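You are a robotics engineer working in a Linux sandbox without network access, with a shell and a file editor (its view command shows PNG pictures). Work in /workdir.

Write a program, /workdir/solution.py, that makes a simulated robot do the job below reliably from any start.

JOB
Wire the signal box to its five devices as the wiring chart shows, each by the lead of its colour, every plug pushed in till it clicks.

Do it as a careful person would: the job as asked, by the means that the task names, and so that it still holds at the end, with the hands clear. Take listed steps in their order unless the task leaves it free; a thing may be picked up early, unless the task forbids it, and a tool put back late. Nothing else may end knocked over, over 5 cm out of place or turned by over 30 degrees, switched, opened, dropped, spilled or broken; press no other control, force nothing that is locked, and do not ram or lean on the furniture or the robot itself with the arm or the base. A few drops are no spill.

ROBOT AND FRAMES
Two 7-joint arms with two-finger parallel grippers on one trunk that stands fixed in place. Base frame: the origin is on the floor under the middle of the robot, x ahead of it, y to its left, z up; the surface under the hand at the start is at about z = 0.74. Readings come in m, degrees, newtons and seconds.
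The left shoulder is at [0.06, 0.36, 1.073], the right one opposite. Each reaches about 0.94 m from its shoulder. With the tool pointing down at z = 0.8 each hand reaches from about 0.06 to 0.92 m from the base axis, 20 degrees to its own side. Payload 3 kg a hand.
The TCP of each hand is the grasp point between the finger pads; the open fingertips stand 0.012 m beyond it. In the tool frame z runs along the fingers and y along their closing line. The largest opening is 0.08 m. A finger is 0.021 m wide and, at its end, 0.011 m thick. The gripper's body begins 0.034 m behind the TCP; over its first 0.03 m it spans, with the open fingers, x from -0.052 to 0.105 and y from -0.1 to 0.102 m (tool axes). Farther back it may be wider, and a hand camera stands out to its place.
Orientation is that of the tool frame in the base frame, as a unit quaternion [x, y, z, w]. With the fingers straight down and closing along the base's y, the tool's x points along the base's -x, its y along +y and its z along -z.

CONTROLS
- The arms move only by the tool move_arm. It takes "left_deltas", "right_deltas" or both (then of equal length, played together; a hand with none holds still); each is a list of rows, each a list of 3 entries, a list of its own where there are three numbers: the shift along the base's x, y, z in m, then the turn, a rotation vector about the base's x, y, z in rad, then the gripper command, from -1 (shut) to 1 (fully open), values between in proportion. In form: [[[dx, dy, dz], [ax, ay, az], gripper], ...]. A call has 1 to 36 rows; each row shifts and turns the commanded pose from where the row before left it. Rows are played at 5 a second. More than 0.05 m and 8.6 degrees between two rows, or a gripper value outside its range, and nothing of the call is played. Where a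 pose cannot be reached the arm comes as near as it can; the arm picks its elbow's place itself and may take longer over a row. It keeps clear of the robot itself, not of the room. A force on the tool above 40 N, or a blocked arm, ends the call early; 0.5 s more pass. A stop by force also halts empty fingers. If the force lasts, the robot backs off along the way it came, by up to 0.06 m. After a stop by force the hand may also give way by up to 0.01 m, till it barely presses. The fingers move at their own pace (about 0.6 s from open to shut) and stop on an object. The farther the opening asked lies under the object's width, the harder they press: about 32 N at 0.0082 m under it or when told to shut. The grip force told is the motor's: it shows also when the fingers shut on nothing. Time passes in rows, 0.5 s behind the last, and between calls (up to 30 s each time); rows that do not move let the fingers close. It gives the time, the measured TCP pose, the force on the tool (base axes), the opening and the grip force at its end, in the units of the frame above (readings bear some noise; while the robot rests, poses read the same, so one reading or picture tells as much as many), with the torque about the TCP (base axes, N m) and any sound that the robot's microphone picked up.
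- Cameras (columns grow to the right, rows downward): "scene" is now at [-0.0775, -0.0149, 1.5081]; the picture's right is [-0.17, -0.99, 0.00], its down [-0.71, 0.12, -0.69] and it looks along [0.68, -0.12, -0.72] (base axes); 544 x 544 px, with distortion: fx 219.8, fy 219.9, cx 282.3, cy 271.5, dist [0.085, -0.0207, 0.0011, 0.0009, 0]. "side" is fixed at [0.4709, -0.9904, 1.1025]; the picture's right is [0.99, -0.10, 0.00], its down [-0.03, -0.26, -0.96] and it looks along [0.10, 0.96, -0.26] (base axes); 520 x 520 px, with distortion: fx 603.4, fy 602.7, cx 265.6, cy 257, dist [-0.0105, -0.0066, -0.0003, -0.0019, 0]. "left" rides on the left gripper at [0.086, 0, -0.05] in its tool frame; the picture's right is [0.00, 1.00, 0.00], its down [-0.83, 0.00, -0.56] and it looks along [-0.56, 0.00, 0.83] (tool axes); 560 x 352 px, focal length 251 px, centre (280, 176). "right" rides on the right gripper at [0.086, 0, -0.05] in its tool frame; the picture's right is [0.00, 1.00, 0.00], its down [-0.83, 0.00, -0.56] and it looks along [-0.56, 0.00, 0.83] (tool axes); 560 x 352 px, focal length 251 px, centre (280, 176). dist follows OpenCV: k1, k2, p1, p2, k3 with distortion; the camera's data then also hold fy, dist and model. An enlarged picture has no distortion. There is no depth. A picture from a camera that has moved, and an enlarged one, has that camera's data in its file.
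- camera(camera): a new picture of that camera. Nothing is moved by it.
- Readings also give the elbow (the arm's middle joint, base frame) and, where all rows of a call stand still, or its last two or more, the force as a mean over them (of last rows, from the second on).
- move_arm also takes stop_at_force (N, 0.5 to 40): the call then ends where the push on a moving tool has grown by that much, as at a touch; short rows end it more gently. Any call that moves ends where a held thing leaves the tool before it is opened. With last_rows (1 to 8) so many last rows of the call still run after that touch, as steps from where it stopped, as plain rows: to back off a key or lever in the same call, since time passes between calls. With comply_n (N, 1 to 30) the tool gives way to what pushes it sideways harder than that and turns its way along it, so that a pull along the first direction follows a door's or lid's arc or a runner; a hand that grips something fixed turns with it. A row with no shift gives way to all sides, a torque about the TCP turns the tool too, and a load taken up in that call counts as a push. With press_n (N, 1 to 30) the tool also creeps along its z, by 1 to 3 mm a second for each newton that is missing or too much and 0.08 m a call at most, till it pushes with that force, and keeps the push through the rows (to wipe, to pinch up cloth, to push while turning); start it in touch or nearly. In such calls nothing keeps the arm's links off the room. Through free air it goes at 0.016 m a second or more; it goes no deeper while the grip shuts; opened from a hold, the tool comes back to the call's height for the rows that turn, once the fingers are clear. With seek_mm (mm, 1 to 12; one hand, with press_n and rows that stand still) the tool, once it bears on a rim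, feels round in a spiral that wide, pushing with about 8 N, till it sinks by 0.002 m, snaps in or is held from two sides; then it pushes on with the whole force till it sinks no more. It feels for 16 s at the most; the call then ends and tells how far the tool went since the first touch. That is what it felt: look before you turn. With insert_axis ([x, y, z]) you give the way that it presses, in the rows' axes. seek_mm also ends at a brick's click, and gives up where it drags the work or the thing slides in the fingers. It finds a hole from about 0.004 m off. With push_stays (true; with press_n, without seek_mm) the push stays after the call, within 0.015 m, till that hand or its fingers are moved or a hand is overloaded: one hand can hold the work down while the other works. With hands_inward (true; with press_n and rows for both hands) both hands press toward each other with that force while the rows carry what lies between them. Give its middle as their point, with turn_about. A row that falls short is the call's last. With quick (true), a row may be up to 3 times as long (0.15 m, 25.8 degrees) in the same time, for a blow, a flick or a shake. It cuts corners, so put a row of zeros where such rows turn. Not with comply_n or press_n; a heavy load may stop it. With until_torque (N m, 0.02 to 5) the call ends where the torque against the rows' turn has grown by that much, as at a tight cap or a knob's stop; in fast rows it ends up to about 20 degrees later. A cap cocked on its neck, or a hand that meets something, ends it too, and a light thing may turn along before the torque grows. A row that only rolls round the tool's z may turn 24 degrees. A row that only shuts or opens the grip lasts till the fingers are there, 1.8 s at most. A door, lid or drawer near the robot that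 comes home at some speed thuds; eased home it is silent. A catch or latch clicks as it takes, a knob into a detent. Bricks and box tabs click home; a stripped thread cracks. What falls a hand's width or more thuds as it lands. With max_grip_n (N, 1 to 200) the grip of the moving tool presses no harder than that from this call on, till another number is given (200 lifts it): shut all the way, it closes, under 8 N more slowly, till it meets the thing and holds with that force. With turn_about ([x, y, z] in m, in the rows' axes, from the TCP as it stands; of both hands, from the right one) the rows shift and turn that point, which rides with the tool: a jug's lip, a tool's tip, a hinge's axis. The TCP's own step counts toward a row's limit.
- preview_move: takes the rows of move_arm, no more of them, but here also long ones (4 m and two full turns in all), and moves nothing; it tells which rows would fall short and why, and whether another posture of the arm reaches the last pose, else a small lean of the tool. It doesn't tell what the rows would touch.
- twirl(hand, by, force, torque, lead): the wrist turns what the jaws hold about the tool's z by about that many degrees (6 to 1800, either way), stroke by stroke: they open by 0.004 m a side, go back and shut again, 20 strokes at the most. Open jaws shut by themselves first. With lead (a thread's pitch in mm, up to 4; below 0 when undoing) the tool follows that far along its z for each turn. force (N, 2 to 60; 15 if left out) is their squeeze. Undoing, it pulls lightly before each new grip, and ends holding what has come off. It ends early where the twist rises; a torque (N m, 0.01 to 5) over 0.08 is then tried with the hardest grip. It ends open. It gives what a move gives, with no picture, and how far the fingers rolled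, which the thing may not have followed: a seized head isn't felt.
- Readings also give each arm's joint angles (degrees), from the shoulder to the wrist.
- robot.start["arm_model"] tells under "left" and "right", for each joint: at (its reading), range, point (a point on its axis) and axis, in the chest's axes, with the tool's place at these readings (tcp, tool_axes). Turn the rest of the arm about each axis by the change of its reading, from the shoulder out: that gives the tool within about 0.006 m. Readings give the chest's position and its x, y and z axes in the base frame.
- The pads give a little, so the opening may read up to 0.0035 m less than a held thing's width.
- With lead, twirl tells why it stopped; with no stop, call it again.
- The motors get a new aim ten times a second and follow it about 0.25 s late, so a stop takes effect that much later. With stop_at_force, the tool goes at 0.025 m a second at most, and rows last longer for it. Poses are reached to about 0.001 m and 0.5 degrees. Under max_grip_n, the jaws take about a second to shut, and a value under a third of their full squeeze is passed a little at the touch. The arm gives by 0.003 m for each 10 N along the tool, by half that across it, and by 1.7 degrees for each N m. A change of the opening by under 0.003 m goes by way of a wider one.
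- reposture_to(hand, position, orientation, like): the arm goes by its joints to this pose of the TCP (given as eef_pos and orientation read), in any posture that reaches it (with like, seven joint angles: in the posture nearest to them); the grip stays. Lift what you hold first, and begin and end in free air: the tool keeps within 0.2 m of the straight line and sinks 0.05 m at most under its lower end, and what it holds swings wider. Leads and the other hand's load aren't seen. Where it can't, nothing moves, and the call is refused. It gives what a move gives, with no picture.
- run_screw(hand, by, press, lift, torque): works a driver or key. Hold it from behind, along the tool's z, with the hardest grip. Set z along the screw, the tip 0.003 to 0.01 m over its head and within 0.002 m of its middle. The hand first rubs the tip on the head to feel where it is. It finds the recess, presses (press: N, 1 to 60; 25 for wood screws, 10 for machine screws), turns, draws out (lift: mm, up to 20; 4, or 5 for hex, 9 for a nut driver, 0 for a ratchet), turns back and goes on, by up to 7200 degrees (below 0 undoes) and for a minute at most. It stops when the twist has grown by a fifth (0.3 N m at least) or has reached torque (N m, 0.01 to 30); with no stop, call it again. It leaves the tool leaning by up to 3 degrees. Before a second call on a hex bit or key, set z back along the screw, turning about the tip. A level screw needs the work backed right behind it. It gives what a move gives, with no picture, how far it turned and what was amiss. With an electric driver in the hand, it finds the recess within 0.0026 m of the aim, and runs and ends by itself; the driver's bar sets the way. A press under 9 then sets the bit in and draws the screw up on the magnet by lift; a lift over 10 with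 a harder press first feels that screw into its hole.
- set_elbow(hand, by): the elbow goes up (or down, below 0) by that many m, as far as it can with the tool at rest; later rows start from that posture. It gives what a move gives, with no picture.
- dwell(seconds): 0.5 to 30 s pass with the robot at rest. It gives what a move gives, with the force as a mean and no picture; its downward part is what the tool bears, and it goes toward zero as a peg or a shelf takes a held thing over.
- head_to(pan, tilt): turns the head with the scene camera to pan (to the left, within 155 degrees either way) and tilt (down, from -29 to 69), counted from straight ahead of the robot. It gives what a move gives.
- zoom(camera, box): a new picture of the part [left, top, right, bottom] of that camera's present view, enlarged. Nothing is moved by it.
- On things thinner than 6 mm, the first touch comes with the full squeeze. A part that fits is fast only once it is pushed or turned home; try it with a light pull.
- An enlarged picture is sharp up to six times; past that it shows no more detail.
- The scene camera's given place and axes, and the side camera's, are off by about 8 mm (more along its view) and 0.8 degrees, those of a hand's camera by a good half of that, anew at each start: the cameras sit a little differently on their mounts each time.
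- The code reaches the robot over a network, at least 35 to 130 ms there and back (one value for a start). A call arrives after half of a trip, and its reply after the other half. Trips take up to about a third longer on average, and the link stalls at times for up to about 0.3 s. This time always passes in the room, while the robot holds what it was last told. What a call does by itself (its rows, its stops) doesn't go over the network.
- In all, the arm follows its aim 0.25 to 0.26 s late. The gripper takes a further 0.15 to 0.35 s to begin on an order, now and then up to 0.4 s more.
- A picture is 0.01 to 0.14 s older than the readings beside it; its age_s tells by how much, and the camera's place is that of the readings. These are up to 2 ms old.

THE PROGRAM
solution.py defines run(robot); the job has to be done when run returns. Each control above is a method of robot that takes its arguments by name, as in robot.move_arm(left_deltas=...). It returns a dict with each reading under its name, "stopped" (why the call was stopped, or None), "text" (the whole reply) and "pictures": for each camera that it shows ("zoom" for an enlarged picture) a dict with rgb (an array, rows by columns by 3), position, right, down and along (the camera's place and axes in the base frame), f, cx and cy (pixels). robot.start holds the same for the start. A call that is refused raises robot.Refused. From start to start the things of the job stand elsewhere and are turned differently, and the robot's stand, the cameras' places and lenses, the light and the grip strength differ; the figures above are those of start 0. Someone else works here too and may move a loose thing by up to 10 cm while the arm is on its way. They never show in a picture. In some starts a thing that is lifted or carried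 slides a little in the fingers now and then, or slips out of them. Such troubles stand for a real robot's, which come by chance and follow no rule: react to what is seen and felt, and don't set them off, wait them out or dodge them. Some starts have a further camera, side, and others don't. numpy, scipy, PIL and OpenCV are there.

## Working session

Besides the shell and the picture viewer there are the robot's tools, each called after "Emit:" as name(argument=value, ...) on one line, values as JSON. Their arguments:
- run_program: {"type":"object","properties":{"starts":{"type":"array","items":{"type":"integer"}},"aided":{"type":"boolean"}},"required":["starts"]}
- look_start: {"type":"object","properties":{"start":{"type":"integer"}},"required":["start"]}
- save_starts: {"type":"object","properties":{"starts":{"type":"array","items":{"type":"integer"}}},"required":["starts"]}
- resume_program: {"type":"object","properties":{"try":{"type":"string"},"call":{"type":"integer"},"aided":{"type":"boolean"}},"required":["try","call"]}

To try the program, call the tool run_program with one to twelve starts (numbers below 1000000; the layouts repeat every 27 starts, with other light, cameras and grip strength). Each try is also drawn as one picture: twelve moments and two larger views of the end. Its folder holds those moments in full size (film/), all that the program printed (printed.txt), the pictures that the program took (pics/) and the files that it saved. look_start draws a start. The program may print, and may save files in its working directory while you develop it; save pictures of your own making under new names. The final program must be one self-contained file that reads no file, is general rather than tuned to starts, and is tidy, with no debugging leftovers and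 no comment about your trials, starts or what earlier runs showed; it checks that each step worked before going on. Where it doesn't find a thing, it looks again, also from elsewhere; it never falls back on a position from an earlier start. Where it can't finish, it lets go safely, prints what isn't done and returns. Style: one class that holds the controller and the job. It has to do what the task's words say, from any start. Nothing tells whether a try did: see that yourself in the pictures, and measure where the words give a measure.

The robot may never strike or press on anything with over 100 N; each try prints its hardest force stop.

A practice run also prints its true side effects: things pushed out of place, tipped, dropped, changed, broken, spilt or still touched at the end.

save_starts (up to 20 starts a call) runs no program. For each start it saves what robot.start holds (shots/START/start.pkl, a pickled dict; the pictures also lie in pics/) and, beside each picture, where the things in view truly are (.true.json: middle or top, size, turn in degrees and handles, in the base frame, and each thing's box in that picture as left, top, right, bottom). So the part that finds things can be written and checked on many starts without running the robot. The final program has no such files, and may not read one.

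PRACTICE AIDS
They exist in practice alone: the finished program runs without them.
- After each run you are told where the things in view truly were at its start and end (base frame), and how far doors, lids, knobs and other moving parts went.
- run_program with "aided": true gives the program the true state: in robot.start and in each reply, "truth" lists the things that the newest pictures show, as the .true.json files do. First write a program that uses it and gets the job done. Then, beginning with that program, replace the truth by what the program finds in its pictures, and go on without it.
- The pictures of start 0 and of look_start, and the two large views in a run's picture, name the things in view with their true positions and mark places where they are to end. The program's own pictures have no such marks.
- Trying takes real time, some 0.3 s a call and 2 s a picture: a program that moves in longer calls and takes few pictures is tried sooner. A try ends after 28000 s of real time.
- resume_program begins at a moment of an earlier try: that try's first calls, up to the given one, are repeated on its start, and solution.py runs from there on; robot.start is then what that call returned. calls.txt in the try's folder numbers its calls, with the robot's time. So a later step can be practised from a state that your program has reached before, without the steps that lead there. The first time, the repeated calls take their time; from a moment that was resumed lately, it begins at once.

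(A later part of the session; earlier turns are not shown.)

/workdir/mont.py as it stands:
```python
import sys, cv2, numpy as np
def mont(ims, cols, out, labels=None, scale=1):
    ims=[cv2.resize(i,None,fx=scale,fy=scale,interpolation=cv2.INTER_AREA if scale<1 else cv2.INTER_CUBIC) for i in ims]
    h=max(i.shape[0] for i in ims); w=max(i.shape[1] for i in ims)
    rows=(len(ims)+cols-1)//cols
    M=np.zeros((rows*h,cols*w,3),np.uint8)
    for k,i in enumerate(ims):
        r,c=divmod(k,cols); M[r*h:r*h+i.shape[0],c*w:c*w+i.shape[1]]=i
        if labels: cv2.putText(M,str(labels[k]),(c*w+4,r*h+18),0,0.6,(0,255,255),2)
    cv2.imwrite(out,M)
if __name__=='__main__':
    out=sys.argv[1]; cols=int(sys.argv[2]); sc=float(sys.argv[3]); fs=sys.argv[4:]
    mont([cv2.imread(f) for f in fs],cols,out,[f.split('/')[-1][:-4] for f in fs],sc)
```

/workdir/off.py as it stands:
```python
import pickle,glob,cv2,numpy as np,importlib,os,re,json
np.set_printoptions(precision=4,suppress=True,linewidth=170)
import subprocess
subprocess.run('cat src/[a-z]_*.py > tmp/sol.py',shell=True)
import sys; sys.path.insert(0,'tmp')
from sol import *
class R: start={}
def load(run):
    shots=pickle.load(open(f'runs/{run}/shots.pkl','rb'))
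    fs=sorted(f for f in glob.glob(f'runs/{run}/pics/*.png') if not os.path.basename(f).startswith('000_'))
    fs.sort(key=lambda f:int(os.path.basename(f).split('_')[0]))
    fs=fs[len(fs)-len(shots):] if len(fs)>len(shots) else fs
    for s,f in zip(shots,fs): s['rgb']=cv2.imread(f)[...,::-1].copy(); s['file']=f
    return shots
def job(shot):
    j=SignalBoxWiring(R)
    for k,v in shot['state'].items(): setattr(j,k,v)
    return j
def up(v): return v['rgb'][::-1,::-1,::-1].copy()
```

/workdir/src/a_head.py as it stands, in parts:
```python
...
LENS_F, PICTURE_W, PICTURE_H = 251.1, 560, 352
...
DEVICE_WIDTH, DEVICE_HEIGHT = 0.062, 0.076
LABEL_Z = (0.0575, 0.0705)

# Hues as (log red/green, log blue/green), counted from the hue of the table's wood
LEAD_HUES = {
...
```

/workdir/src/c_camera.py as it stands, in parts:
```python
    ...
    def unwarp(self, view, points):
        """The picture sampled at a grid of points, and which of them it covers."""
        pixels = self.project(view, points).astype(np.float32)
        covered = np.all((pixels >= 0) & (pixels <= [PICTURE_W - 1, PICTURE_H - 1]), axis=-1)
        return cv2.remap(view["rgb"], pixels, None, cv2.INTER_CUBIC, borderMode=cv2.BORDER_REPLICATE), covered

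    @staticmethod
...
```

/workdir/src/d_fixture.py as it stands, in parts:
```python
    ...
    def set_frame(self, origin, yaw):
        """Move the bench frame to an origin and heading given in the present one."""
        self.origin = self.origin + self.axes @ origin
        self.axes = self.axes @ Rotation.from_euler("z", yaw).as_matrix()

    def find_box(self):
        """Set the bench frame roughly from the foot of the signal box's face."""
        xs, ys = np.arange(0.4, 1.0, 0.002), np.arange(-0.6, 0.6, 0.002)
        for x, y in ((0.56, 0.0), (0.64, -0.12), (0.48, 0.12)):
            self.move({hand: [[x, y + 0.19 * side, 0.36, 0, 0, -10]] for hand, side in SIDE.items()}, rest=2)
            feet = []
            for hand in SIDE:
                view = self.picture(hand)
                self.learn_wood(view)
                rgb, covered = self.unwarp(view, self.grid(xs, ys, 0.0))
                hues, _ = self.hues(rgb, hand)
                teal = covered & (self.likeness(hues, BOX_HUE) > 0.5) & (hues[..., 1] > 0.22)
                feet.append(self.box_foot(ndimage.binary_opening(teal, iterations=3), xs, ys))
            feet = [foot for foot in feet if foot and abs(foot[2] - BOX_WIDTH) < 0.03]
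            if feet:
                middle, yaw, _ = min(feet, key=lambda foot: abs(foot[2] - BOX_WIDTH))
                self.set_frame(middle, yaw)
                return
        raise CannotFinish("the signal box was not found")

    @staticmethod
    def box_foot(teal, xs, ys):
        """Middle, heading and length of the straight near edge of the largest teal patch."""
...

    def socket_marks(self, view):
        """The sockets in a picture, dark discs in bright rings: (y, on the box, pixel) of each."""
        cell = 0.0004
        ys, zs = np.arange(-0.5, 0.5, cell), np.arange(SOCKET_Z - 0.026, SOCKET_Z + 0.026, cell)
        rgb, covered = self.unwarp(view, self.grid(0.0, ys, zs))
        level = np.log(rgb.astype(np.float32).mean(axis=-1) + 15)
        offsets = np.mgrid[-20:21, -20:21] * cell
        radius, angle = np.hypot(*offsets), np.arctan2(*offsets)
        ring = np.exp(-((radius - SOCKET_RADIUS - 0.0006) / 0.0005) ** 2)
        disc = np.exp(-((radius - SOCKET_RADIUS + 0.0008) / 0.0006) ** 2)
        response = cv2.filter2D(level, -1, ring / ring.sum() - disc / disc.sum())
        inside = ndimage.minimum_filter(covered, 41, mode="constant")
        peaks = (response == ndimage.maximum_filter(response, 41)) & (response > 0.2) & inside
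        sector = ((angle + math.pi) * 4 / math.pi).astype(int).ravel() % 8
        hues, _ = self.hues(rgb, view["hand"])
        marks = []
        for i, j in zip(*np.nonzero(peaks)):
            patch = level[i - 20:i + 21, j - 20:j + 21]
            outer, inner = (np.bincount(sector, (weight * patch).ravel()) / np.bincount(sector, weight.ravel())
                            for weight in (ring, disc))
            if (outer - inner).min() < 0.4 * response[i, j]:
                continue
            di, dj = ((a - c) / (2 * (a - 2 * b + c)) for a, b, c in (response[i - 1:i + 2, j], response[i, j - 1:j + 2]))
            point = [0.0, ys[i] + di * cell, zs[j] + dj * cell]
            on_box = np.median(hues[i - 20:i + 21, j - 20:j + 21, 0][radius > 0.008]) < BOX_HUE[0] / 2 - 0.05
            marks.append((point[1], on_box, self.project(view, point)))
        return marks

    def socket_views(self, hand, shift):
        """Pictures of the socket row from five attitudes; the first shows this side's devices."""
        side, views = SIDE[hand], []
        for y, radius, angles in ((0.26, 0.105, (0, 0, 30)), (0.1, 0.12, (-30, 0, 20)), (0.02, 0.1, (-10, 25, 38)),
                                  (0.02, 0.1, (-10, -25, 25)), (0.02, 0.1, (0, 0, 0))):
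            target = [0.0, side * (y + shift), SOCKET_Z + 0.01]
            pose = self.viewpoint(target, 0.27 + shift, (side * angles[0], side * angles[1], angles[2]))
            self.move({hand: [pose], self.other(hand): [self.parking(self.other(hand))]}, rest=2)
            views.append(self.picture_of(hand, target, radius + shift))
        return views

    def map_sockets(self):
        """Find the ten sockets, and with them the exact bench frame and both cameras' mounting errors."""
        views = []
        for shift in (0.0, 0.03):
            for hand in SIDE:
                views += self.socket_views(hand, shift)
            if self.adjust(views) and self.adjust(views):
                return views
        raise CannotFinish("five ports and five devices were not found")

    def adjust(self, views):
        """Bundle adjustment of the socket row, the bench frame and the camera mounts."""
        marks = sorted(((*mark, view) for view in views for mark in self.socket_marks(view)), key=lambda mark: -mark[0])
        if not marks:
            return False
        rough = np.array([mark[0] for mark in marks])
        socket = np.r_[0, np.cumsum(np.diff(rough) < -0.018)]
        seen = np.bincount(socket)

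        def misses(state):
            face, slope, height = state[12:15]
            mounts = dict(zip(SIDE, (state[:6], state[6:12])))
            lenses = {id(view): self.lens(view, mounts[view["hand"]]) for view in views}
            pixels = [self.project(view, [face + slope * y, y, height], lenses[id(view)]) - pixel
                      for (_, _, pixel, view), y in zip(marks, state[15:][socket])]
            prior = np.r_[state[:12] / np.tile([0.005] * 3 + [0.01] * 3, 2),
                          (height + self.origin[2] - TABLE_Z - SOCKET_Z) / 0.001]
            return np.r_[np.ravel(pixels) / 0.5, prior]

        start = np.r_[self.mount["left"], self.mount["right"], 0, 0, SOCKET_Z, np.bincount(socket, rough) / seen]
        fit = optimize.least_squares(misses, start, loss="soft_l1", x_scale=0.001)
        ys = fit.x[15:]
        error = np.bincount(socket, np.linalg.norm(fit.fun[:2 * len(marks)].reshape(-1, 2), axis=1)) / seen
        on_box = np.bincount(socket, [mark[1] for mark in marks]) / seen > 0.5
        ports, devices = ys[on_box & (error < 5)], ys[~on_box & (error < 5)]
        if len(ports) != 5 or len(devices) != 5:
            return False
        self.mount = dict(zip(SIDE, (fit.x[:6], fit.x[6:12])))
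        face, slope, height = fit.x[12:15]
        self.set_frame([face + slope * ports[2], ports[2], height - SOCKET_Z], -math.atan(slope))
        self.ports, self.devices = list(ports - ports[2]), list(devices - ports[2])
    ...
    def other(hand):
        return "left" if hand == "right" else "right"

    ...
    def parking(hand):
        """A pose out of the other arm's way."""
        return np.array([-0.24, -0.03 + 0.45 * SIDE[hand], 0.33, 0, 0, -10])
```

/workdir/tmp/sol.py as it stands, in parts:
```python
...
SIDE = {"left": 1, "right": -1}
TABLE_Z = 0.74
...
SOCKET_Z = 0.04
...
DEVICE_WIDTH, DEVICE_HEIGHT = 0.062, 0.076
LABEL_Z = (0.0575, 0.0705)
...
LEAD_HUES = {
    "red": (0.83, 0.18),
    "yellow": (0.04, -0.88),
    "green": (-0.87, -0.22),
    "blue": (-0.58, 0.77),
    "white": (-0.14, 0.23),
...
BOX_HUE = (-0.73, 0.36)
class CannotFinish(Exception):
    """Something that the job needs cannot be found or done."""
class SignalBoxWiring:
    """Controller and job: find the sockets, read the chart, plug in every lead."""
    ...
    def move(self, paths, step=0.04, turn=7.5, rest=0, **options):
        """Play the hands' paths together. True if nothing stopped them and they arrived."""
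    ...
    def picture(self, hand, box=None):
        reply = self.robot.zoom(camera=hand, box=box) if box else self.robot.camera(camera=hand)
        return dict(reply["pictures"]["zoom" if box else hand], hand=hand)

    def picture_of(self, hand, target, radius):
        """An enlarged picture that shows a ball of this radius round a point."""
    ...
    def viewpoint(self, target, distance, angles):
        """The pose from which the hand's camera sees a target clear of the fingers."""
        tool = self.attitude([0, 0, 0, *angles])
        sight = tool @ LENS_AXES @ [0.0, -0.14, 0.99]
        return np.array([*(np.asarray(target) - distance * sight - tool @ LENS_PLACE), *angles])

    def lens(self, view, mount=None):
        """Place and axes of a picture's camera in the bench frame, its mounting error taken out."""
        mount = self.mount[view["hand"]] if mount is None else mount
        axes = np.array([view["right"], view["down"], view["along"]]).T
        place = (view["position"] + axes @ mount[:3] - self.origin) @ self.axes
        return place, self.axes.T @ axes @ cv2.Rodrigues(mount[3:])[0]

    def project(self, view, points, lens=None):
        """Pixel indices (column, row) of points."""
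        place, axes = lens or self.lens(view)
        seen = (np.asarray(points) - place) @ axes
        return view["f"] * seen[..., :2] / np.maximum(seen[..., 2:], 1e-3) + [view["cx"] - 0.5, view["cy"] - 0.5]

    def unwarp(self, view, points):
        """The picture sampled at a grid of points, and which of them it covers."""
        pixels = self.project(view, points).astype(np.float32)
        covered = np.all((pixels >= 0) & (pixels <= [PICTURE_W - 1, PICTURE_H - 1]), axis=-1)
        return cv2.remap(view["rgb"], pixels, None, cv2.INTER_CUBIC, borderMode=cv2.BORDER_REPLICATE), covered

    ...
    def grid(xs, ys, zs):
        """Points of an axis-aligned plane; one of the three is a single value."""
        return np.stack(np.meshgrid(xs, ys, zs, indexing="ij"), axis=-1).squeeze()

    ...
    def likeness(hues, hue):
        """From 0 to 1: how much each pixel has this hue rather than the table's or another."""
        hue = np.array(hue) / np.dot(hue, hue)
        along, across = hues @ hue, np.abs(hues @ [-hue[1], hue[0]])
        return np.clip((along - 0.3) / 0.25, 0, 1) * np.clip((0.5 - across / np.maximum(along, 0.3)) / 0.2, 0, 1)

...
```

View /workdir/tmp/a.png

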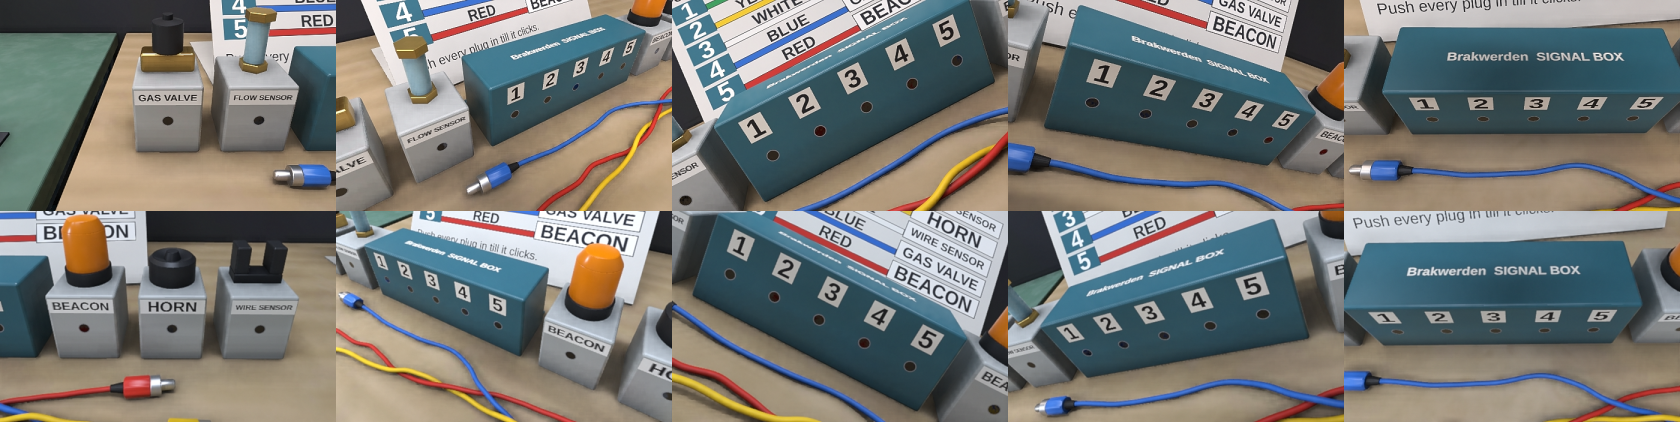

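```bash
cd /workdir; python3 - <<'E'
s=open('src/d_fixture.py').read()
s=s.replace('''    def socket_marks(self, view):
        """The sockets in a picture, dark discs in bright rings: (y, on the box, pixel) of each."""
        cell = 0.0004
        ys, zs = np.arange(-0.5, 0.5, cell), np.arange(SOCKET_Z - 0.026, SOCKET_Z + 0.026, cell)''','''    def socket_marks(self, view, band):
        """The sockets in a picture, dark discs in bright rings: (y, on the box, pixel) of each, left to right."""
        cell = 0.0004
        ys, zs = np.arange(-0.5, 0.5, cell), SOCKET_Z + np.arange(-band - 0.008, band + 0.008, cell)''')
s=s.replace("< BOX_HUE[0] / 2 - 0.05","< 0.45 * BOX_HUE[0]")
s=s.replace("""self.project(view, point)))
        return marks""","""self.project(view, point)))
        return marks[::-1]""")
s=s.replace("(0.02, 0.1, (0, 0, 0))","(0.02, 0.1, (0, 0, 12))").replace("((0.26, 0.105, (0, 0, 30)), (0.1, 0.12, (-30, 0, 20))","((0.25, 0.11, (0, 0, 33)), (0.08, 0.12, (-25, 0, 25))")
a=s.index("    def map_sockets"); b=s.index("    @staticmethod\n    def other")
s=s[:a]+'''    def map_sockets(self):
        """Find the ten sockets, and with them the exact bench frame and both cameras' mounting errors."""
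        views = []
        for shift in (0.0, 0.03):
            for hand in SIDE:
                views += self.socket_views(hand, shift)
            if self.fit_ports(views) and self.fit_socket_row(views):
                return views
        raise CannotFinish("five ports and five devices were not found")

    def fit_ports(self, views):
        """First adjustment, from the pictures that show all five ports."""
        sightings = []
        for view in views:
            ports = [mark for mark in self.socket_marks(view, 0.03) if mark[1]]
            if len(ports) == 5:
                sightings += [(number, y, pixel, view) for number, (y, _, pixel) in enumerate(ports)]
        if {sighting[3]["hand"] for sighting in sightings} != set(SIDE) or len(sightings) < 15:
            return False
        self.adjust(sightings)
        return True

    def fit_socket_row(self, views):
        """Second adjustment, from every socket in every picture."""
        marks = sorted(((*mark, view) for view in views for mark in self.socket_marks(view, 0.005)), key=lambda mark: -mark[0])
        numbers = np.r_[0, np.cumsum(np.diff([mark[0] for mark in marks]) < -0.012)]
        if numbers[-1] != 9:
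            return False
        ys = self.adjust([(number, y, pixel, view) for number, (y, _, pixel, view) in zip(numbers, marks)])
        on_box = np.bincount(numbers, [mark[1] for mark in marks]) > np.bincount(numbers) / 2
        if on_box.sum() != 5:
            return False
        middle = np.median(ys[on_box])
        self.set_frame([0.0, middle, 0.0], 0.0)
        self.ports, self.devices = list(ys[on_box] - middle), list(ys[~on_box] - middle)
        return True

    def adjust(self, sightings):
        """Fit the bench frame and the camera mounts to sightings (socket, rough y, pixel, picture); give each socket's y."""
        numbers = np.array([sighting[0] for sighting in sightings])
        views = {id(sighting[3]): sighting[3] for sighting in sightings}

        def misses(state):
            mounts, (face, slope, height) = dict(zip(SIDE, (state[:6], state[6:12]))), state[12:15]
            lenses = {key: self.lens(view, mounts[view["hand"]]) for key, view in views.items()}
            pixels = [self.project(view, [face + slope * y, y, height], lenses[id(view)]) - pixel
                      for (_, _, pixel, view), y in zip(sightings, state[15:][numbers])]
            priors = np.r_[state[:12] / np.tile([0.005] * 3 + [0.01] * 3, 2),
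                           (self.origin[2] + height - TABLE_Z - SOCKET_Z) / 0.001]
            return np.r_[np.ravel(pixels) / 0.5, priors]

        rough = np.bincount(numbers, [sighting[1] for sighting in sightings]) / np.bincount(numbers)
        start = np.r_[self.mount["left"], self.mount["right"], 0.0, 0.0, SOCKET_Z, rough]
        state = optimize.least_squares(misses, start, x_scale=0.001).x
        state = optimize.least_squares(misses, state, x_scale=0.001, loss="soft_l1").x
        self.mount = dict(zip(SIDE, (state[:6], state[6:12])))
        self.set_frame([state[12], 0.0, state[14] - SOCKET_Z], -math.atan(state[13]))
        return state[15:] * math.hypot(1, state[13])

    @staticmethod
    def word_shape(rgb):
        """The dark lettering on a light strip, cut to its outline and stretched to a fixed size."""
        grey = cv2.cvtColor(rgb, cv2.COLOR_RGB2GRAY).astype(np.float32)
        ink = np.clip(1 - grey / np.percentile(grey, 85) - 0.15, 0, 1)
        labels, _ = ndimage.label(ink > 0.45 * ink.max())
        height, width = ink.shape
        letters = [(rows, columns) for rows, columns in ndimage.find_objects(labels)
                   if rows.start > 0 and rows.stop < height and columns.start > 0 and columns.stop < width
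                   and rows.stop - rows.start > 0.2 * height and columns.stop - columns.start > 2]
        if not letters:
            return None
        top, bottom = (int(np.median([getattr(rows, end) for rows, _ in letters])) for end in ("start", "stop"))
        left, right = min(columns.start for _, columns in letters), max(columns.stop for _, columns in letters)
        shape = cv2.GaussianBlur(cv2.resize(ink[top:bottom, left:right], (160, 16), interpolation=cv2.INTER_AREA), (0, 0), 1.5)
        shape -= shape.mean()
        return shape / np.linalg.norm(shape)

    def label_shapes(self, y, views):
        """The word on a device's label, from each picture that faces it."""
        points = self.grid(0.0, y - np.arange(-0.5, 0.5, 1 / 300) * DEVICE_WIDTH, np.arange(*LABEL_Z[::-1], -0.0002))
        shapes = []
        for view in views:
            rgb, covered = self.unwarp(view, points.swapaxes(0, 1))
            if covered.all() and abs(self.lens(view)[0][1] - y) < 0.2:
                shapes.append(self.word_shape(rgb))
        return [shape for shape in shapes if shape is not None]

    def chart_rows(self, view):
        """The chart's five rows from the top, as (lead colour, shape of the device's name), or None."""
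        rgb = np.ascontiguousarray(view["rgb"][::-1, ::-1])
        hues, _ = self.hues(rgb, view["hand"])
        stripes = {}
        for colour in set(LEAD_HUES) - {"white"}:
            mask = (self.likeness(hues, LEAD_HUES[colour]) > 0.5) & (self.likeness(hues, BOX_HUE) < self.likeness(hues, LEAD_HUES[colour]))
            labels, count = ndimage.label(ndimage.binary_opening(mask, np.ones((3, 15))))
            patches = [np.nonzero(labels == label) for label in range(1, count + 1)]
            patches = [(v, u) for v, u in patches if np.ptp(u) > 60 and np.ptp(u) ** 2 > 8 * len(u)]
            if not patches:
                return None
            v, u = max(patches, key=lambda patch: len(patch[0]))
            stripes[colour] = [(end, np.polyval(np.polyfit(u, v, 1), end)) for end in (u.min(), u.max())]
        order = sorted(stripes, key=lambda colour: stripes[colour][0][1])
        ends = np.array([stripes[colour] for colour in order], np.float32)
        gaps = np.diff(ends[..., 1].mean(axis=1))
        lines = np.r_[0, np.cumsum(np.round(gaps / gaps.min()))].astype(int)
        layout = cv2.findHomography(np.array([(end, line) for line in lines for end in (0, 1)], np.float32), ends.reshape(-1, 2))[0]
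        if lines[-1] > 4 or layout is None:
            return None

        def cut(picture, across, down):
            points = np.stack(np.meshgrid(across, down), axis=-1).astype(np.float32)
            return cv2.remap(picture, cv2.perspectiveTransform(points, layout), None, cv2.INTER_CUBIC)

        teal = self.likeness(hues, BOX_HUE).astype(np.float32)
        spare = [line for line in range(lines[-1] - 4, 5) if line not in lines]
        white = max(spare, key=lambda line: cut(teal, np.linspace(-0.25, -0.02, 20), line + np.linspace(-0.5, 0.1, 10)).mean())
        rows = sorted([*zip(lines, order), (white, "white")])
        return [(colour, self.word_shape(cut(rgb, np.linspace(1.02, 1.81, 320), line + np.linspace(-0.54, 0.16, 56))))
                for line, colour in rows]

    def read_chart(self, socket_views):
        """Give each lead its two sockets, matching the names on the chart with the devices' labels."""
        labels = [self.label_shapes(y, socket_views) for y in self.devices]
        for hand, y, radius in (("right", 0.0, 0.16), ("right", -0.08, 0.2), ("left", 0.08, 0.2), ("left", 0.0, 0.26)):
            target = [0.2, y + 0.02, 0.15]
            self.travel({hand: self.viewpoint(target, 0.46, (0, 0, 25))})
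            rows = self.chart_rows(self.picture_of(hand, target, radius))
            if not rows or any(name is None for _, name in rows):
                continue
            match = np.array([[max((np.sum(name * shape) for shape in shapes), default=0.0) for shapes in labels] for _, name in rows])
            _, chosen = optimize.linear_sum_assignment(match, maximize=True)
            if np.array_equal(chosen, match.argmax(axis=1)) and match.max(axis=1).min() > 0.55:
                self.wiring = {colour: [port, self.devices[device]] for (colour, _), port, device in zip(rows, self.ports, chosen)}
                return
        raise CannotFinish("the wiring chart could not be read")

'''+s[b:]
s=s.replace("            self.move({hand: [pose], self.other(hand): [self.parking(self.other(hand))]}, rest=2)\n","            self.travel({hand: pose})\n")
s=s.replace("            self.move({hand: [[x, y + 0.19 * side, 0.36, 0, 0, -10]] for hand, side in SIDE.items()}, rest=2)\n","            self.travel({hand: np.array([x, y + 0.19 * side, 0.36, 0, 0, -10]) for hand, side in SIDE.items()})\n")
open('src/d_fixture.py','w').write(s)
E
cat > t4.py <<'E'
from off import *
from mont import mont
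import sys,time
ims=[]
for run in sys.argv[1:]:
    S=load(run); V=[s for s in S if 'socket_views' in s['who']][:10]
    j=job(V[0]); t=time.time()
    print(run,j.fit_ports(V),j.fit_socket_row(V),j.origin,np.round(j.ports,4),np.round(j.devices,4),round(time.time()-t,1))
    print('  ',{h:np.round(m*1000,1).tolist() for h,m in j.mount.items()})
    labels=[j.label_shapes(y,V) for y in j.devices]
    C=[s for s in S if 'picture_of' in s['who'] and ('read_chart' in s['who'] or s['who'][1]=='run')][0]
    rows=j.chart_rows(C); ims.append(up(C))
    if not rows: print('no rows'); continue
    match = np.array([[max((np.sum(name * shape) for shape in shapes), default=0.0) if name is not None else 0 for shapes in labels] for _, name in rows])
    print('  ',[c for c,_ in rows],match.argmax(1),match.max(1).round(2),np.sort(match,1)[:,-2].round(2),[len(l) for l in labels])
mont(ims,3,'tmp/a.png',scale=0.6)
E
python3 t4.py $(cd runs; ls -d 008*)
```

```text
008_start13 True True [ 0.7183 -0.0301  0.7402] [ 0.092  0.046  0.    -0.046 -0.092] [ 0.2602  0.1752 -0.1748 -0.26   -0.3451] 3.3
   {'left': [1.3, -1.8, -8.9, -9.8, -1.5, 1.2], 'right': [0.4, 2.4, 1.8, 1.3, -3.5, 3.4]}
   ['green', 'yellow', 'white', 'blue', 'red'] [3 1 2 0 2] [0.15 0.1  0.13 0.08 0.22] [ 0.09  0.08  0.09  0.03 -0.  ] [1, 2, 2, 1, 1]
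008_start20 True True [0.6673 0.0695 0.7398] [ 0.0921  0.0461  0.     -0.046  -0.092 ] [ 0.2603  0.1754 -0.175  -0.2601 -0.3452] 3.5
   {'left': [-3.5, -2.8, -4.4, 1.1, 2.4, 1.1], 'right': [-3.7, 0.8, 0.3, 3.1, 0.3, -7.2]}
   ['green', 'yellow', 'white', 'blue', 'red'] [1 3 4 1 2] [0.79 0.99 0.89 0.22 0.96] [0.26 0.22 0.28 0.17 0.18] [1, 2, 2, 1, 1]
008_start23 True True [0.7173 0.0189 0.7396] [ 0.0921  0.046   0.     -0.046  -0.092 ] [ 0.2601  0.175  -0.1748 -0.2599 -0.3449] 4.0
   {'left': [-10.4, -2.8, 4.0, -9.1, 6.3, 3.9], 'right': [-2.9, 5.6, 0.1, -1.3, 9.0, 2.5]}
   ['green', 'yellow', 'white', 'blue', 'red'] [1 3 4 0 2] [0.9  0.99 0.83 0.86 0.97] [0.25 0.22 0.36 0.23 0.19] [1, 2, 2, 1, 1]
008_start24 True True [ 0.7676 -0.0789  0.7397] [ 0.0921  0.046   0.     -0.046  -0.092 ] [ 0.2598  0.1751 -0.175  -0.2601 -0.3451] 3.0
   {'left': [-1.2, -4.3, 11.3, -1.3, 1.8, 1.6], 'right': [2.3, 1.4, 6.0, 5.7, 5.2, -2.6]}
   ['green', 'yellow', 'white', 'blue', 'red'] [1 3 4 0 2] [0.94 0.97 0.85 0.96 0.97] [0.26 0.21 0.37 0.23 0.19] [1, 2, 2, 1, 1]
008_start6 True True [0.7686 0.0193 0.7401] [ 0.0921  0.046   0.     -0.046  -0.092 ] [ 0.2602  0.1752 -0.175  -0.2601 -0.3451] 2.8
   {'left': [-3.2, 2.1, -7.2, -1.6, 11.8, -3.7], 'right': [-4.4, 0.8, 7.7, 3.9, 5.8, -2.5]}
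   ['green', 'yellow', 'white', 'blue', 'red'] [1 3 4 0 2] [0.83 0.99 0.9  0.96 0.96] [0.3  0.2  0.29 0.21 0.19] [1, 2, 2, 1, 1]
008_start8 True True [ 0.6671 -0.0799  0.7399] [ 0.0922  0.0461  0.     -0.046  -0.0921] [ 0.2604  0.1752 -0.175  -0.2601 -0.345 ] 2.8
   {'left': [-0.8, 2.3, 2.5, 1.9, 3.8, 0.0], 'right': [-1.7, 2.7, -9.1, 6.6, 5.4, 7.1]}
   ['green', 'yellow', 'white', 'blue', 'red'] [1 3 4 1 2] [0.81 0.98 0.87 0.2  0.98] [0.23 0.2  0.33 0.17 0.16] [1, 2, 2, 1, 1]
```

```bash
cd /workdir; cat > t5.py <<'E'
from off import *
from mont import mont
ims=[]
orig=SignalBoxWiring.word_shape
def ws(rgb):
    ims.append(cv2.copyMakeBorder(cv2.resize(rgb[...,::-1].copy(),(280,56)),2,2,2,2,0)); return orig(rgb)
SignalBoxWiring.word_shape=staticmethod(ws)
for run in ['008_start13','008_start8']:
    S=load(run); V=[s for s in S if 'socket_views' in s['who']][:10]
    j=job(S[-1])
    labels=[j.label_shapes(y,V) for y in j.devices]
    C=[s for s in S if s['who'][:2]==['picture_of','run']][0]
    rows=j.chart_rows(C)
mont(ims,4,'tmp/a.png')
E
python3 t5.py
```

```text
(no output)
```

View /workdir/tmp/a.png

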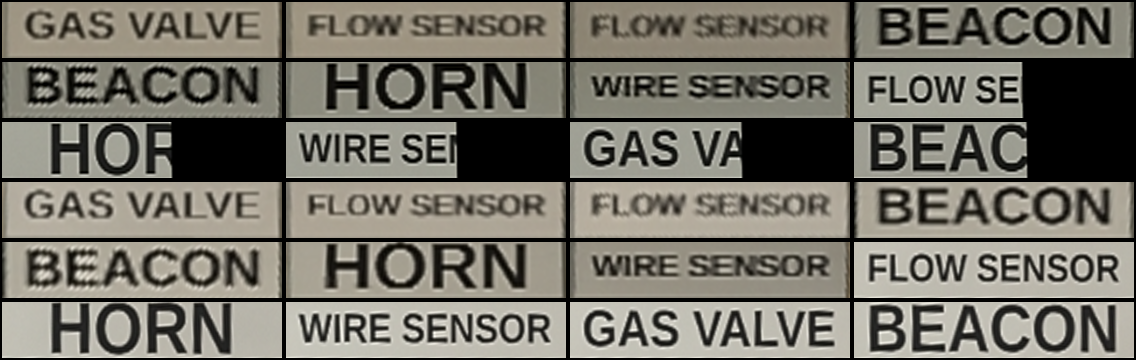

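```bash
cd /workdir; python3 - <<'E'
s=open('src/d_fixture.py').read()
a=s.index("        ink = np.clip(1 - grey"); b=s.index("        shape -= shape.mean()")
s=s[:a]+'''        ink = np.clip(0.88 - grey / max(np.percentile(grey, 80), 1.0), 0, 1)
        if ink.max() < 0.1:
            return None
        lines, _ = ndimage.label(ink.mean(axis=1) > 0.4 * ink.mean(axis=1).max())
        ink = ink[lines == np.argmax(np.bincount(lines)[1:]) + 1]
        columns = np.flatnonzero(ink.mean(axis=0) > 0.3 * np.percentile(ink.mean(axis=0), 90))
        shape = cv2.resize(ink[:, columns[0]:columns[-1] + 1], (160, 16), interpolation=cv2.INTER_AREA)
        shape = cv2.GaussianBlur(shape, (0, 0), 1.5)
'''+s[b:]
s=s.replace("return shape / np.linalg.norm(shape)","return shape / max(np.linalg.norm(shape), 1e-6)")
s=s.replace("np.arange(-0.5, 0.5, 1 / 300) * DEVICE_WIDTH","np.linspace(-0.46, 0.46, 280) * DEVICE_WIDTH")
a=s.index("    def chart_rows"); b=s.index("        gaps = np.diff")
s=s[:a]+'''    def chart_stripes(self, hues, shortest):
        """The two ends of each coloured stripe in an upright picture of the chart, from the top; None if one is missing."""
        stripes = {}
        for colour in sorted(set(LEAD_HUES) - {"white"}):
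            mask = self.likeness(hues, LEAD_HUES[colour]) > np.maximum(self.likeness(hues, BOX_HUE), 0.5)
            labels, count = ndimage.label(ndimage.binary_opening(mask, np.ones((2, 11))))
            patches = [np.nonzero(labels == label) for label in range(1, count + 1)]
            patches = [(v, u) for v, u in patches if np.ptp(u) > shortest and np.ptp(u) ** 2 > 6 * len(u)]
            if not patches:
                return None
            v, u = min(patches, key=lambda patch: patch[0].mean())
            stripes[colour] = [(end, np.polyval(np.polyfit(u, v, 1), end)) for end in (u.min(), u.max())]
        return dict(sorted(stripes.items(), key=lambda item: item[1][0][1]))

    def chart_picture(self, hand):
        """An enlarged picture of the chart's table, or None where the camera does not see it."""
        stripes = self.chart_stripes(self.hues(self.picture(hand)["rgb"][::-1, ::-1], hand)[0], 35)
        if not stripes:
            return None
        ends = np.array(list(stripes.values()))
        length = np.median(ends[:, 1, 0] - ends[:, 0, 0])
        size = np.array([PICTURE_W, PICTURE_H])
        half = size / 2 * np.clip(2.7 * length / PICTURE_W, 1 / 6, 0.95)
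        middle = np.clip(size - np.median(ends[:, 1], axis=0) + [0.2 * length, 0], half, size - half)
        return self.picture(hand, [int(round(edge)) for edge in (*(middle - half), *(middle + half))])

    def chart_rows(self, view):
        """The chart's five rows from the top, as (lead colour, shape of the device's name), or None."""
        rgb = np.ascontiguousarray(view["rgb"][::-1, ::-1])
        hues, _ = self.hues(rgb, view["hand"])
        stripes = self.chart_stripes(hues, 90)
        if not stripes:
            return None
        ends = np.array(list(stripes.values()), np.float32)
'''+s[b:]
s=s.replace("np.round(gaps / gaps.min())","np.round(gaps / max(gaps.min(), 1.0))").replace("zip(lines, order)","zip(lines, stripes)").replace("np.linspace(-0.54, 0.16, 56)","np.linspace(-0.57, 0.16, 56)")
s=s.replace('''        for hand, y, radius in (("right", 0.0, 0.16), ("right", -0.08, 0.2), ("left", 0.08, 0.2), ("left", 0.0, 0.26)):
            target = [0.2, y + 0.02, 0.15]
            self.travel({hand: self.viewpoint(target, 0.46, (0, 0, 25))})
            rows = self.chart_rows(self.picture_of(hand, target, radius))
''','''        for hand, y, pitch in (("right", 0.0, 25), ("right", -0.1, 18), ("left", 0.1, 18), ("left", 0.0, 30)):
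            self.travel({hand: self.viewpoint([0.2, y, 0.17], 0.46, (0, 0, pitch))})
            view = self.chart_picture(hand)
            rows = view and self.chart_rows(view)
''')
open('src/d_fixture.py','w').write(s)
s=open('src/a_head.py').read()
s=s.replace("LABEL_Z = (0.0575, 0.0705)","LABEL_Z = (0.058, 0.072)")
s=s.replace("# Hues as",'''# Plug: (rear end, front end, rear radius, front radius) of each part, along the axis from the middle of its body
PLUG_PARTS = {
    "cable": (-0.033, -0.0235, 0.0026, 0.0026),
    "boot": (-0.0235, -0.012, 0.0032, 0.0054),
    "body": (-0.012, 0.012, 0.009, 0.009),
    "collar": (0.012, 0.021, 0.0086, 0.0086),
    "pin": (0.021, 0.0335, 0.0044, 0.0044),
}
PLUG_Z = 0.0085
PIN_TIP, COLLAR_FACE, BOOT_END = PLUG_PARTS["pin"][1], PLUG_PARTS["collar"][1], PLUG_PARTS["boot"][0]

# Map of the table
CELL = 0.001
MAP_X, MAP_Y = np.arange(-0.42, 0.02, CELL), np.arange(-0.64, 0.5, CELL)

# Hues as''')
open('src/a_head.py','w').write(s)
E
cat > src/e_table.py <<'E'
    # ------------------------------------------------------- leads on the table

    def shades(self, rgb, hand):
        """Soft masks of a picture: one for each lead's colour, and dark, grey and wood."""
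        hues, brightness = self.hues(rgb, hand)
        shades = {colour: self.likeness(hues, hue) for colour, hue in LEAD_HUES.items()}
        strength = np.linalg.norm(hues, axis=-1)
        wood = np.clip((0.16 - strength) / 0.06, 0, 1)
        table = ndimage.uniform_filter(wood * brightness, 81) + 0.01 * np.median(brightness)
        brightness = brightness * (ndimage.uniform_filter(wood, 81) + 0.01) / table
        shades["dark"] = np.clip((0.56 - brightness) / 0.14, 0, 1) * np.clip((0.75 - strength) / 0.25, 0, 1)
        shades["grey"] = shades["white"] * np.clip((0.55 - strength) / 0.15, 0, 1) * (1 - shades["dark"])
        shades["white"] = shades["grey"] * np.clip((brightness - 0.85) / 0.25, 0, 1)
        shades["blue"] *= np.clip((strength - 0.4) / 0.15, 0, 1)
        shades["wood"] = wood * (1 - shades["dark"]) * np.clip((1.55 - brightness) / 0.15, 0, 1)
        return shades

    def table_map(self, views):
        """The masks of the table from above, each cell from the camera that stands nearest over it."""
        points = self.grid(MAP_X, MAP_Y, 0.006)
        nearest = np.full(points.shape[:2], np.inf)
        table = {}
        for view in views:
            view["shades"] = self.shades(view["rgb"], view["hand"])
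            pixels = self.project(view, points).astype(np.float32)
            distance = np.linalg.norm(points - self.lens(view)[0], axis=-1)
            better = self.covers(pixels) & (distance < nearest)
            nearest[better] = distance[better]
            for name, shade in view["shades"].items():
                layer = table.setdefault(name, np.zeros(nearest.shape, np.float32))
                layer[better] = cv2.remap(shade.astype(np.float32), pixels, None, cv2.INTER_LINEAR)[better]
        return table

    @staticmethod
    def lookup(layer, points):
        """Values of a map's layer under points."""
        cells = (np.asarray(points)[..., :2] - [MAP_X[0], MAP_Y[0]]) / CELL
        return ndimage.map_coordinates(layer, np.moveaxis(cells, -1, 0), order=1, mode="nearest")

    @staticmethod
    def heading(yaw):
        return np.array([math.cos(math.radians(yaw)), math.sin(math.radians(yaw)), 0.0])

    def plug_guesses(self, table, colour):
        """Places [x, y, z, yaw, tilt] where the map shows a body of this colour between a boot and a collar."""
        mass = ndimage.uniform_filter(table[colour], 13) * (MAP_X < -0.004)[:, None]
        peaks = np.argwhere((mass == ndimage.maximum_filter(mass, 15)) & (mass > 0.5))
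        seeds = []
        for cell in sorted(peaks, key=lambda cell: -mass[tuple(cell)]):
            seed = np.array([MAP_X[cell[0]], MAP_Y[cell[1]]])
            if len(seeds) < 60 and all(np.linalg.norm(seed - other) > 0.008 for other in seeds):
                seeds.append(seed)
        tests = ((table[colour], (-9, -4, 0, 4, 9), (-6, -2, 2, 6), 1.0),
                 (table["dark"], (-20, -17, -14), (-1.5, 1.5), 1.0),
                 (1 - table["wood"] - table["dark"] - table[colour] * (colour != "white"), (15, 18), (-5, 0, 5), 0.5),
                 (1 - table[colour], (-9, -3, 3, 9), (-14, 14), 0.5))
        yaws = np.arange(0, 360, 6)
        ahead = np.array([self.heading(yaw)[:2] for yaw in yaws])
        shifts = self.grid(np.arange(-10, 11, 2), np.arange(-10, 11, 2), 0)[..., :2].reshape(-1, 1, 2) * 0.001
        guesses = []
        for seed in seeds:
            scores = []
            for layer, along, across, _ in tests:
                spots = np.array([a * ahead + b * ahead[:, ::-1] * [-1, 1] for a in along for b in across]) * 0.001
                scores.append(self.lookup(layer, seed + shifts + spots[:, None]).mean(axis=0))
            total = np.average(scores, axis=0, weights=[test[3] for test in tests])
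            shift, turn = np.unravel_index(total.argmax(), total.shape)
            if total[shift, turn] > 0.6 and min(score[shift, turn] for score in scores) > 0.2:
                guesses.append((total[shift, turn], np.array([*(seed + shifts[shift, 0]), PLUG_Z, yaws[turn], 0.0])))
        kept = []
        for score, guess in sorted(guesses, key=lambda item: -item[0]):
            if all(np.linalg.norm(guess[:2] - other[:2]) > 0.016 for _, other in kept):
                kept.append((score, guess))
        return kept

    def plug_axis(self, plug):
        tilt = math.radians(plug[4])
        return self.heading(plug[3]) * math.cos(tilt) + [0.0, 0.0, math.sin(tilt)]

    def plug_outlines(self, view, lens, plug):
        """The outline of each part of a plug in a picture, the farthest part first."""
        axis = self.plug_axis(plug)
        across = self.heading(plug[3] + 90)
        angles = np.linspace(0, 2 * math.pi, 20, endpoint=False)[:, None]
        circle = np.cos(angles) * across + np.sin(angles) * np.cross(axis, across)
        station = (lens[0] - plug[:3]) @ axis
        outlines = []
        for name, (rear, front, rear_radius, front_radius) in sorted(
                PLUG_PARTS.items(), key=lambda part: -abs(np.clip(station, *part[1][:2]) - station)):
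            rims = plug[:3] + np.r_[rear * axis + rear_radius * circle, front * axis + front_radius * circle]
            outlines.append((name, self.project(view, rims, lens)))
        return outlines

    def plug_scorer(self, view, colour, near):
        """A function that tells, up to 1, how well a plug close to the place `near` explains a picture."""
        lens, shades = self.lens(view), view["shades"]
        pixel = np.linalg.norm(near[:3] - lens[0]) / view["f"]
        scale, size = pixel / 0.0004, 260
        corner = self.project(view, near[:3]) - size / 2 / scale
        warp = np.array([[scale, 0, -scale * corner[0]], [0, scale, -scale * corner[1]]])
        metal = 1 - shades["wood"] - shades["dark"] - (shades[colour] if colour != "white" else 0)
        evidence = {"cable": shades[colour] - 0.5, "boot": 2 * (shades["dark"] - 0.45), "body": shades[colour] - 0.5,
                    "collar": 0.6 * (metal - 0.5), "pin": 0.4 * (metal - 0.5)}
        layers = np.array([np.zeros((size, size), np.float32)] + [
            cv2.warpAffine(evidence[name].astype(np.float32), warp, (size, size)) for name in PLUG_PARTS])
        best = np.array([0.0, 0.5, 1.1, 0.5, 0.3, 0.2])
        numbers = {name: number + 1 for number, name in enumerate(PLUG_PARTS)}

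        def paint(plug):
            canvas = np.zeros((size, size), np.uint8)
            for name, outline in self.plug_outlines(view, lens, plug):
                hull = cv2.convexHull(np.round((outline - corner) * scale * 16).astype(np.int32))
                cv2.fillConvexPoly(canvas, hull, numbers[name], cv2.LINE_8, 4)
            cells = np.flatnonzero(canvas)
            return canvas.ravel()[cells], cells

        full = max(best[paint(near)[0]].sum(), 1.0)

        def score(plug):
            parts, cells = paint(plug)
            return layers.reshape(len(layers), -1)[parts, cells].sum() / full

        return score

    @staticmethod
    def climb(score, start, directions):
        """Pattern search along some directions, with steps that shrink."""
        best, value = start, score(start)
        for scale in (1.0, 0.5, 0.25, 0.12):
            for _ in range(8):
                trials = [best + sign * scale * np.asarray(direction) for direction in directions for sign in (1, -1)]
                values = [score(trial) for trial in trials]
                if max(values) <= value:
                    break
                best, value = trials[int(np.argmax(values))], max(values)
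        return best, value

    def fit_plug(self, views, colour, guess, lying=True):
        """The place [x, y, z, yaw, tilt] of a plug that best explains the pictures, and each picture's score."""
        scorers = [self.plug_scorer(view, colour, guess) for view in views]
        ahead, across = self.heading(guess[3]) * 0.002, self.heading(guess[3] + 90) * 0.002
        directions = [[*ahead, 0, 0], [*across, 0, 0], [0, 0, 0, 6, 0]]
        if not lying:
            rays = [guess[:3] - self.lens(view)[0] for view in views]
            directions += [[0, 0, 0, 0, 5]] + [[*(0.002 * ray / np.linalg.norm(ray)), 0, 0] for ray in rays]
        plug, _ = self.climb(lambda plug: sum(scorer(plug) for scorer in scorers), guess, directions)
        return plug, [scorer(plug) for scorer in scorers]

E
python3 - <<'E'
s=open('/workdir/src/c_camera.py').read()
s=s.replace('''        covered = np.all((pixels >= 0) & (pixels <= [PICTURE_W - 1, PICTURE_H - 1]), axis=-1)
        return cv2.remap(view["rgb"], pixels, None, cv2.INTER_CUBIC, borderMode=cv2.BORDER_REPLICATE), covered
''','''        return cv2.remap(view["rgb"], pixels, None, cv2.INTER_CUBIC, borderMode=cv2.BORDER_REPLICATE), self.covers(pixels)

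    @staticmethod
    def covers(pixels, margin=0):
        return np.all((pixels >= margin) & (pixels <= np.array([PICTURE_W, PICTURE_H]) - 1 - margin), axis=-1)
''')
open('/workdir/src/c_camera.py','w').write(s)
E
cat > t6.py <<'E'
from off import *
from mont import mont
import sys,time
ims=[]
def show(table):
    cols=dict(wood=(60,70,80),grey=(128,128,128),red=(0,0,255),yellow=(0,220,255),green=(0,200,0),blue=(255,80,0),white=(255,255,255),dark=(255,0,255))
    im=np.zeros(table['red'].shape+(3,),'f4')
    for k,c in cols.items(): im=im*(1-table[k][...,None])+table[k][...,None]*np.array(c)
    return im[::-1,::-1].astype('u1').copy()
if __name__=='__main__':
  for run in sys.argv[1:]:
    S=load(run); V=[s for s in S if 'socket_views' in s['who']][:10]
    j=job(V[0]); j.fit_ports(V);j.fit_socket_row(V)
    labels=[j.label_shapes(y,V) for y in j.devices]
    rows=j.chart_rows(S[-3]) 
    match = np.array([[max((np.sum(name * shape) for shape in shapes), default=0.0) if name is not None else 0 for shapes in labels] for _, name in rows])
    print(run,match.argmax(1),match.max(1).round(2),np.sort(match,1)[:,-2].round(2))
    t=time.time(); table=j.table_map(S[-2:]); im=show(table); t1=time.time()-t
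    T=[t for f in glob.glob(f"shots/{run.split('start')[1]}/pics/*.true.json") for t in json.load(open(f))['things'] if 'plug' in t['name']]
    out=''
    for c in LEAD_HUES:
        for sc,g in j.plug_guesses(table,c):
            v=min(S[-2:],key=lambda v:np.linalg.norm(j.lens(v)[0]-g[:3]))
            p,s=j.fit_plug([v],c,g)
            X=j.origin+j.axes@(p[:3]+0.005*j.plug_axis(p))
            e=min((np.array(t['centre'])-X for t in T if c in t['name']),key=np.linalg.norm)
            out+=f" {c[0]}{sc:.2f}/{s[0]:.2f}({e[0]*1000:.0f},{e[1]*1000*np.sign(p[1]):.0f})"
    print(out,round(t1,1),round(time.time()-t,1))
    ims.append(im)
  mont(ims[:4],2,'tmp/a.png',scale=0.7)
E
python3 t6.py $(cd runs; ls -d 008*)
```

```text
008_start13 [1 3 1 1 1] [0.15 0.13 0.14 0.15 0.2 ] [0.09 0.1  0.12 0.11 0.17]
 r0.98/0.69(-1,-0) r0.86/0.60(-2,1) y0.94/0.65(-1,2) y0.93/0.67(-2,0) g1.00/0.68(-0,1) g0.97/0.71(-2,-0) b0.97/0.66(-1,-0) b0.82/0.53(-1,1) w1.00/0.72(-0,0) w0.97/0.69(-1,0) w0.84/0.51(3,-219) w0.78/0.63(-41,-153) w0.73/0.57(3,-150) w0.72/0.52(-22,-237) w0.69/0.38(110,-167) 0.8 6.8
008_start20 [1 3 4 1 2] [0.82 0.99 0.87 0.23 0.98] [0.24 0.18 0.31 0.19 0.17]
 r0.97/0.63(0,-0) r0.85/0.55(1,1) y0.94/0.65(0,-1) y0.83/0.42(1,1) g0.98/0.65(-1,-0) g0.95/0.65(1,1) b0.95/0.71(1,0) b0.79/0.43(-1,1) w0.97/0.72(3,1) w0.93/0.60(-0,-0) w0.75/0.59(-83,-143) w0.65/0.55(-65,-232) 0.8 6.2
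008_start23 [1 3 4 1 2] [0.91 0.99 0.87 0.25 0.97] [0.28 0.2  0.31 0.16 0.17]
 r0.96/0.65(1,1) r0.93/0.57(-0,0) y0.92/0.65(1,1) y0.90/0.58(-0,-0) g0.97/0.70(1,1) g0.94/0.60(0,-0) b0.95/0.62(1,0) b0.81/0.45(1,0) w0.96/0.66(1,-1) w0.90/0.63(2,-0) w0.73/0.59(-100,-254) w0.65/0.56(-78,-340) 0.7 6.5
008_start24 [1 3 4 0 2] [0.94 0.99 0.87 0.96 0.98] [0.22 0.19 0.31 0.22 0.19]
 r0.92/0.65(0,-0) r0.90/0.54(-0,1) y0.96/0.62(-0,1) y0.93/0.66(0,-1) g1.00/0.78(1,-1) g0.93/0.61(0,1) b0.93/0.65(1,-0) b0.88/0.49(-0,2) w0.97/0.70(1,-1) w0.94/0.59(-176,-228) w0.92/0.64(0,2) w0.88/0.66(-208,-229) w0.73/0.59(-67,-188) w0.70/0.54(-24,-185) w0.62/0.67(-47,-258) 0.7 6.6
008_start6 [1 3 4 0 2] [0.86 0.99 0.88 0.95 0.97] [0.23 0.17 0.31 0.22 0.17]
 r0.97/0.68(-1,0) r0.95/0.71(-1,0) y0.89/0.64(-1,1) y0.86/0.59(-1,1) y0.73/0.06(6,-218) g0.98/0.71(-1,0) g0.95/0.60(-2,1) b0.98/0.68(-1,0) b0.86/0.53(-1,1) w1.00/0.80(-1,-0) w0.88/0.54(-2,-0) w0.77/0.61(-80,-96) w0.74/0.54(-192,-172) w0.71/0.55(-37,-90) 0.7 6.8
008_start8 [1 3 4 1 2] [0.83 0.99 0.9  0.2  0.99] [0.24 0.19 0.31 0.18 0.18]
 r0.96/0.66(1,-0) r0.92/0.60(-1,1) y0.95/0.64(1,1) y0.93/0.64(-1,1) y0.69/0.00(-18,-291) g0.99/0.68(-1,-0) g0.91/0.62(2,0) b0.93/0.61(1,0) b0.83/0.51(0,1) w0.99/0.75(1,-0) w0.90/0.58(0,0) w0.74/0.59(-61,-80) w0.70/0.56(-18,-78) w0.65/0.58(-41,-173) w0.61/0.50(-43,-168) 0.7 6.9
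```

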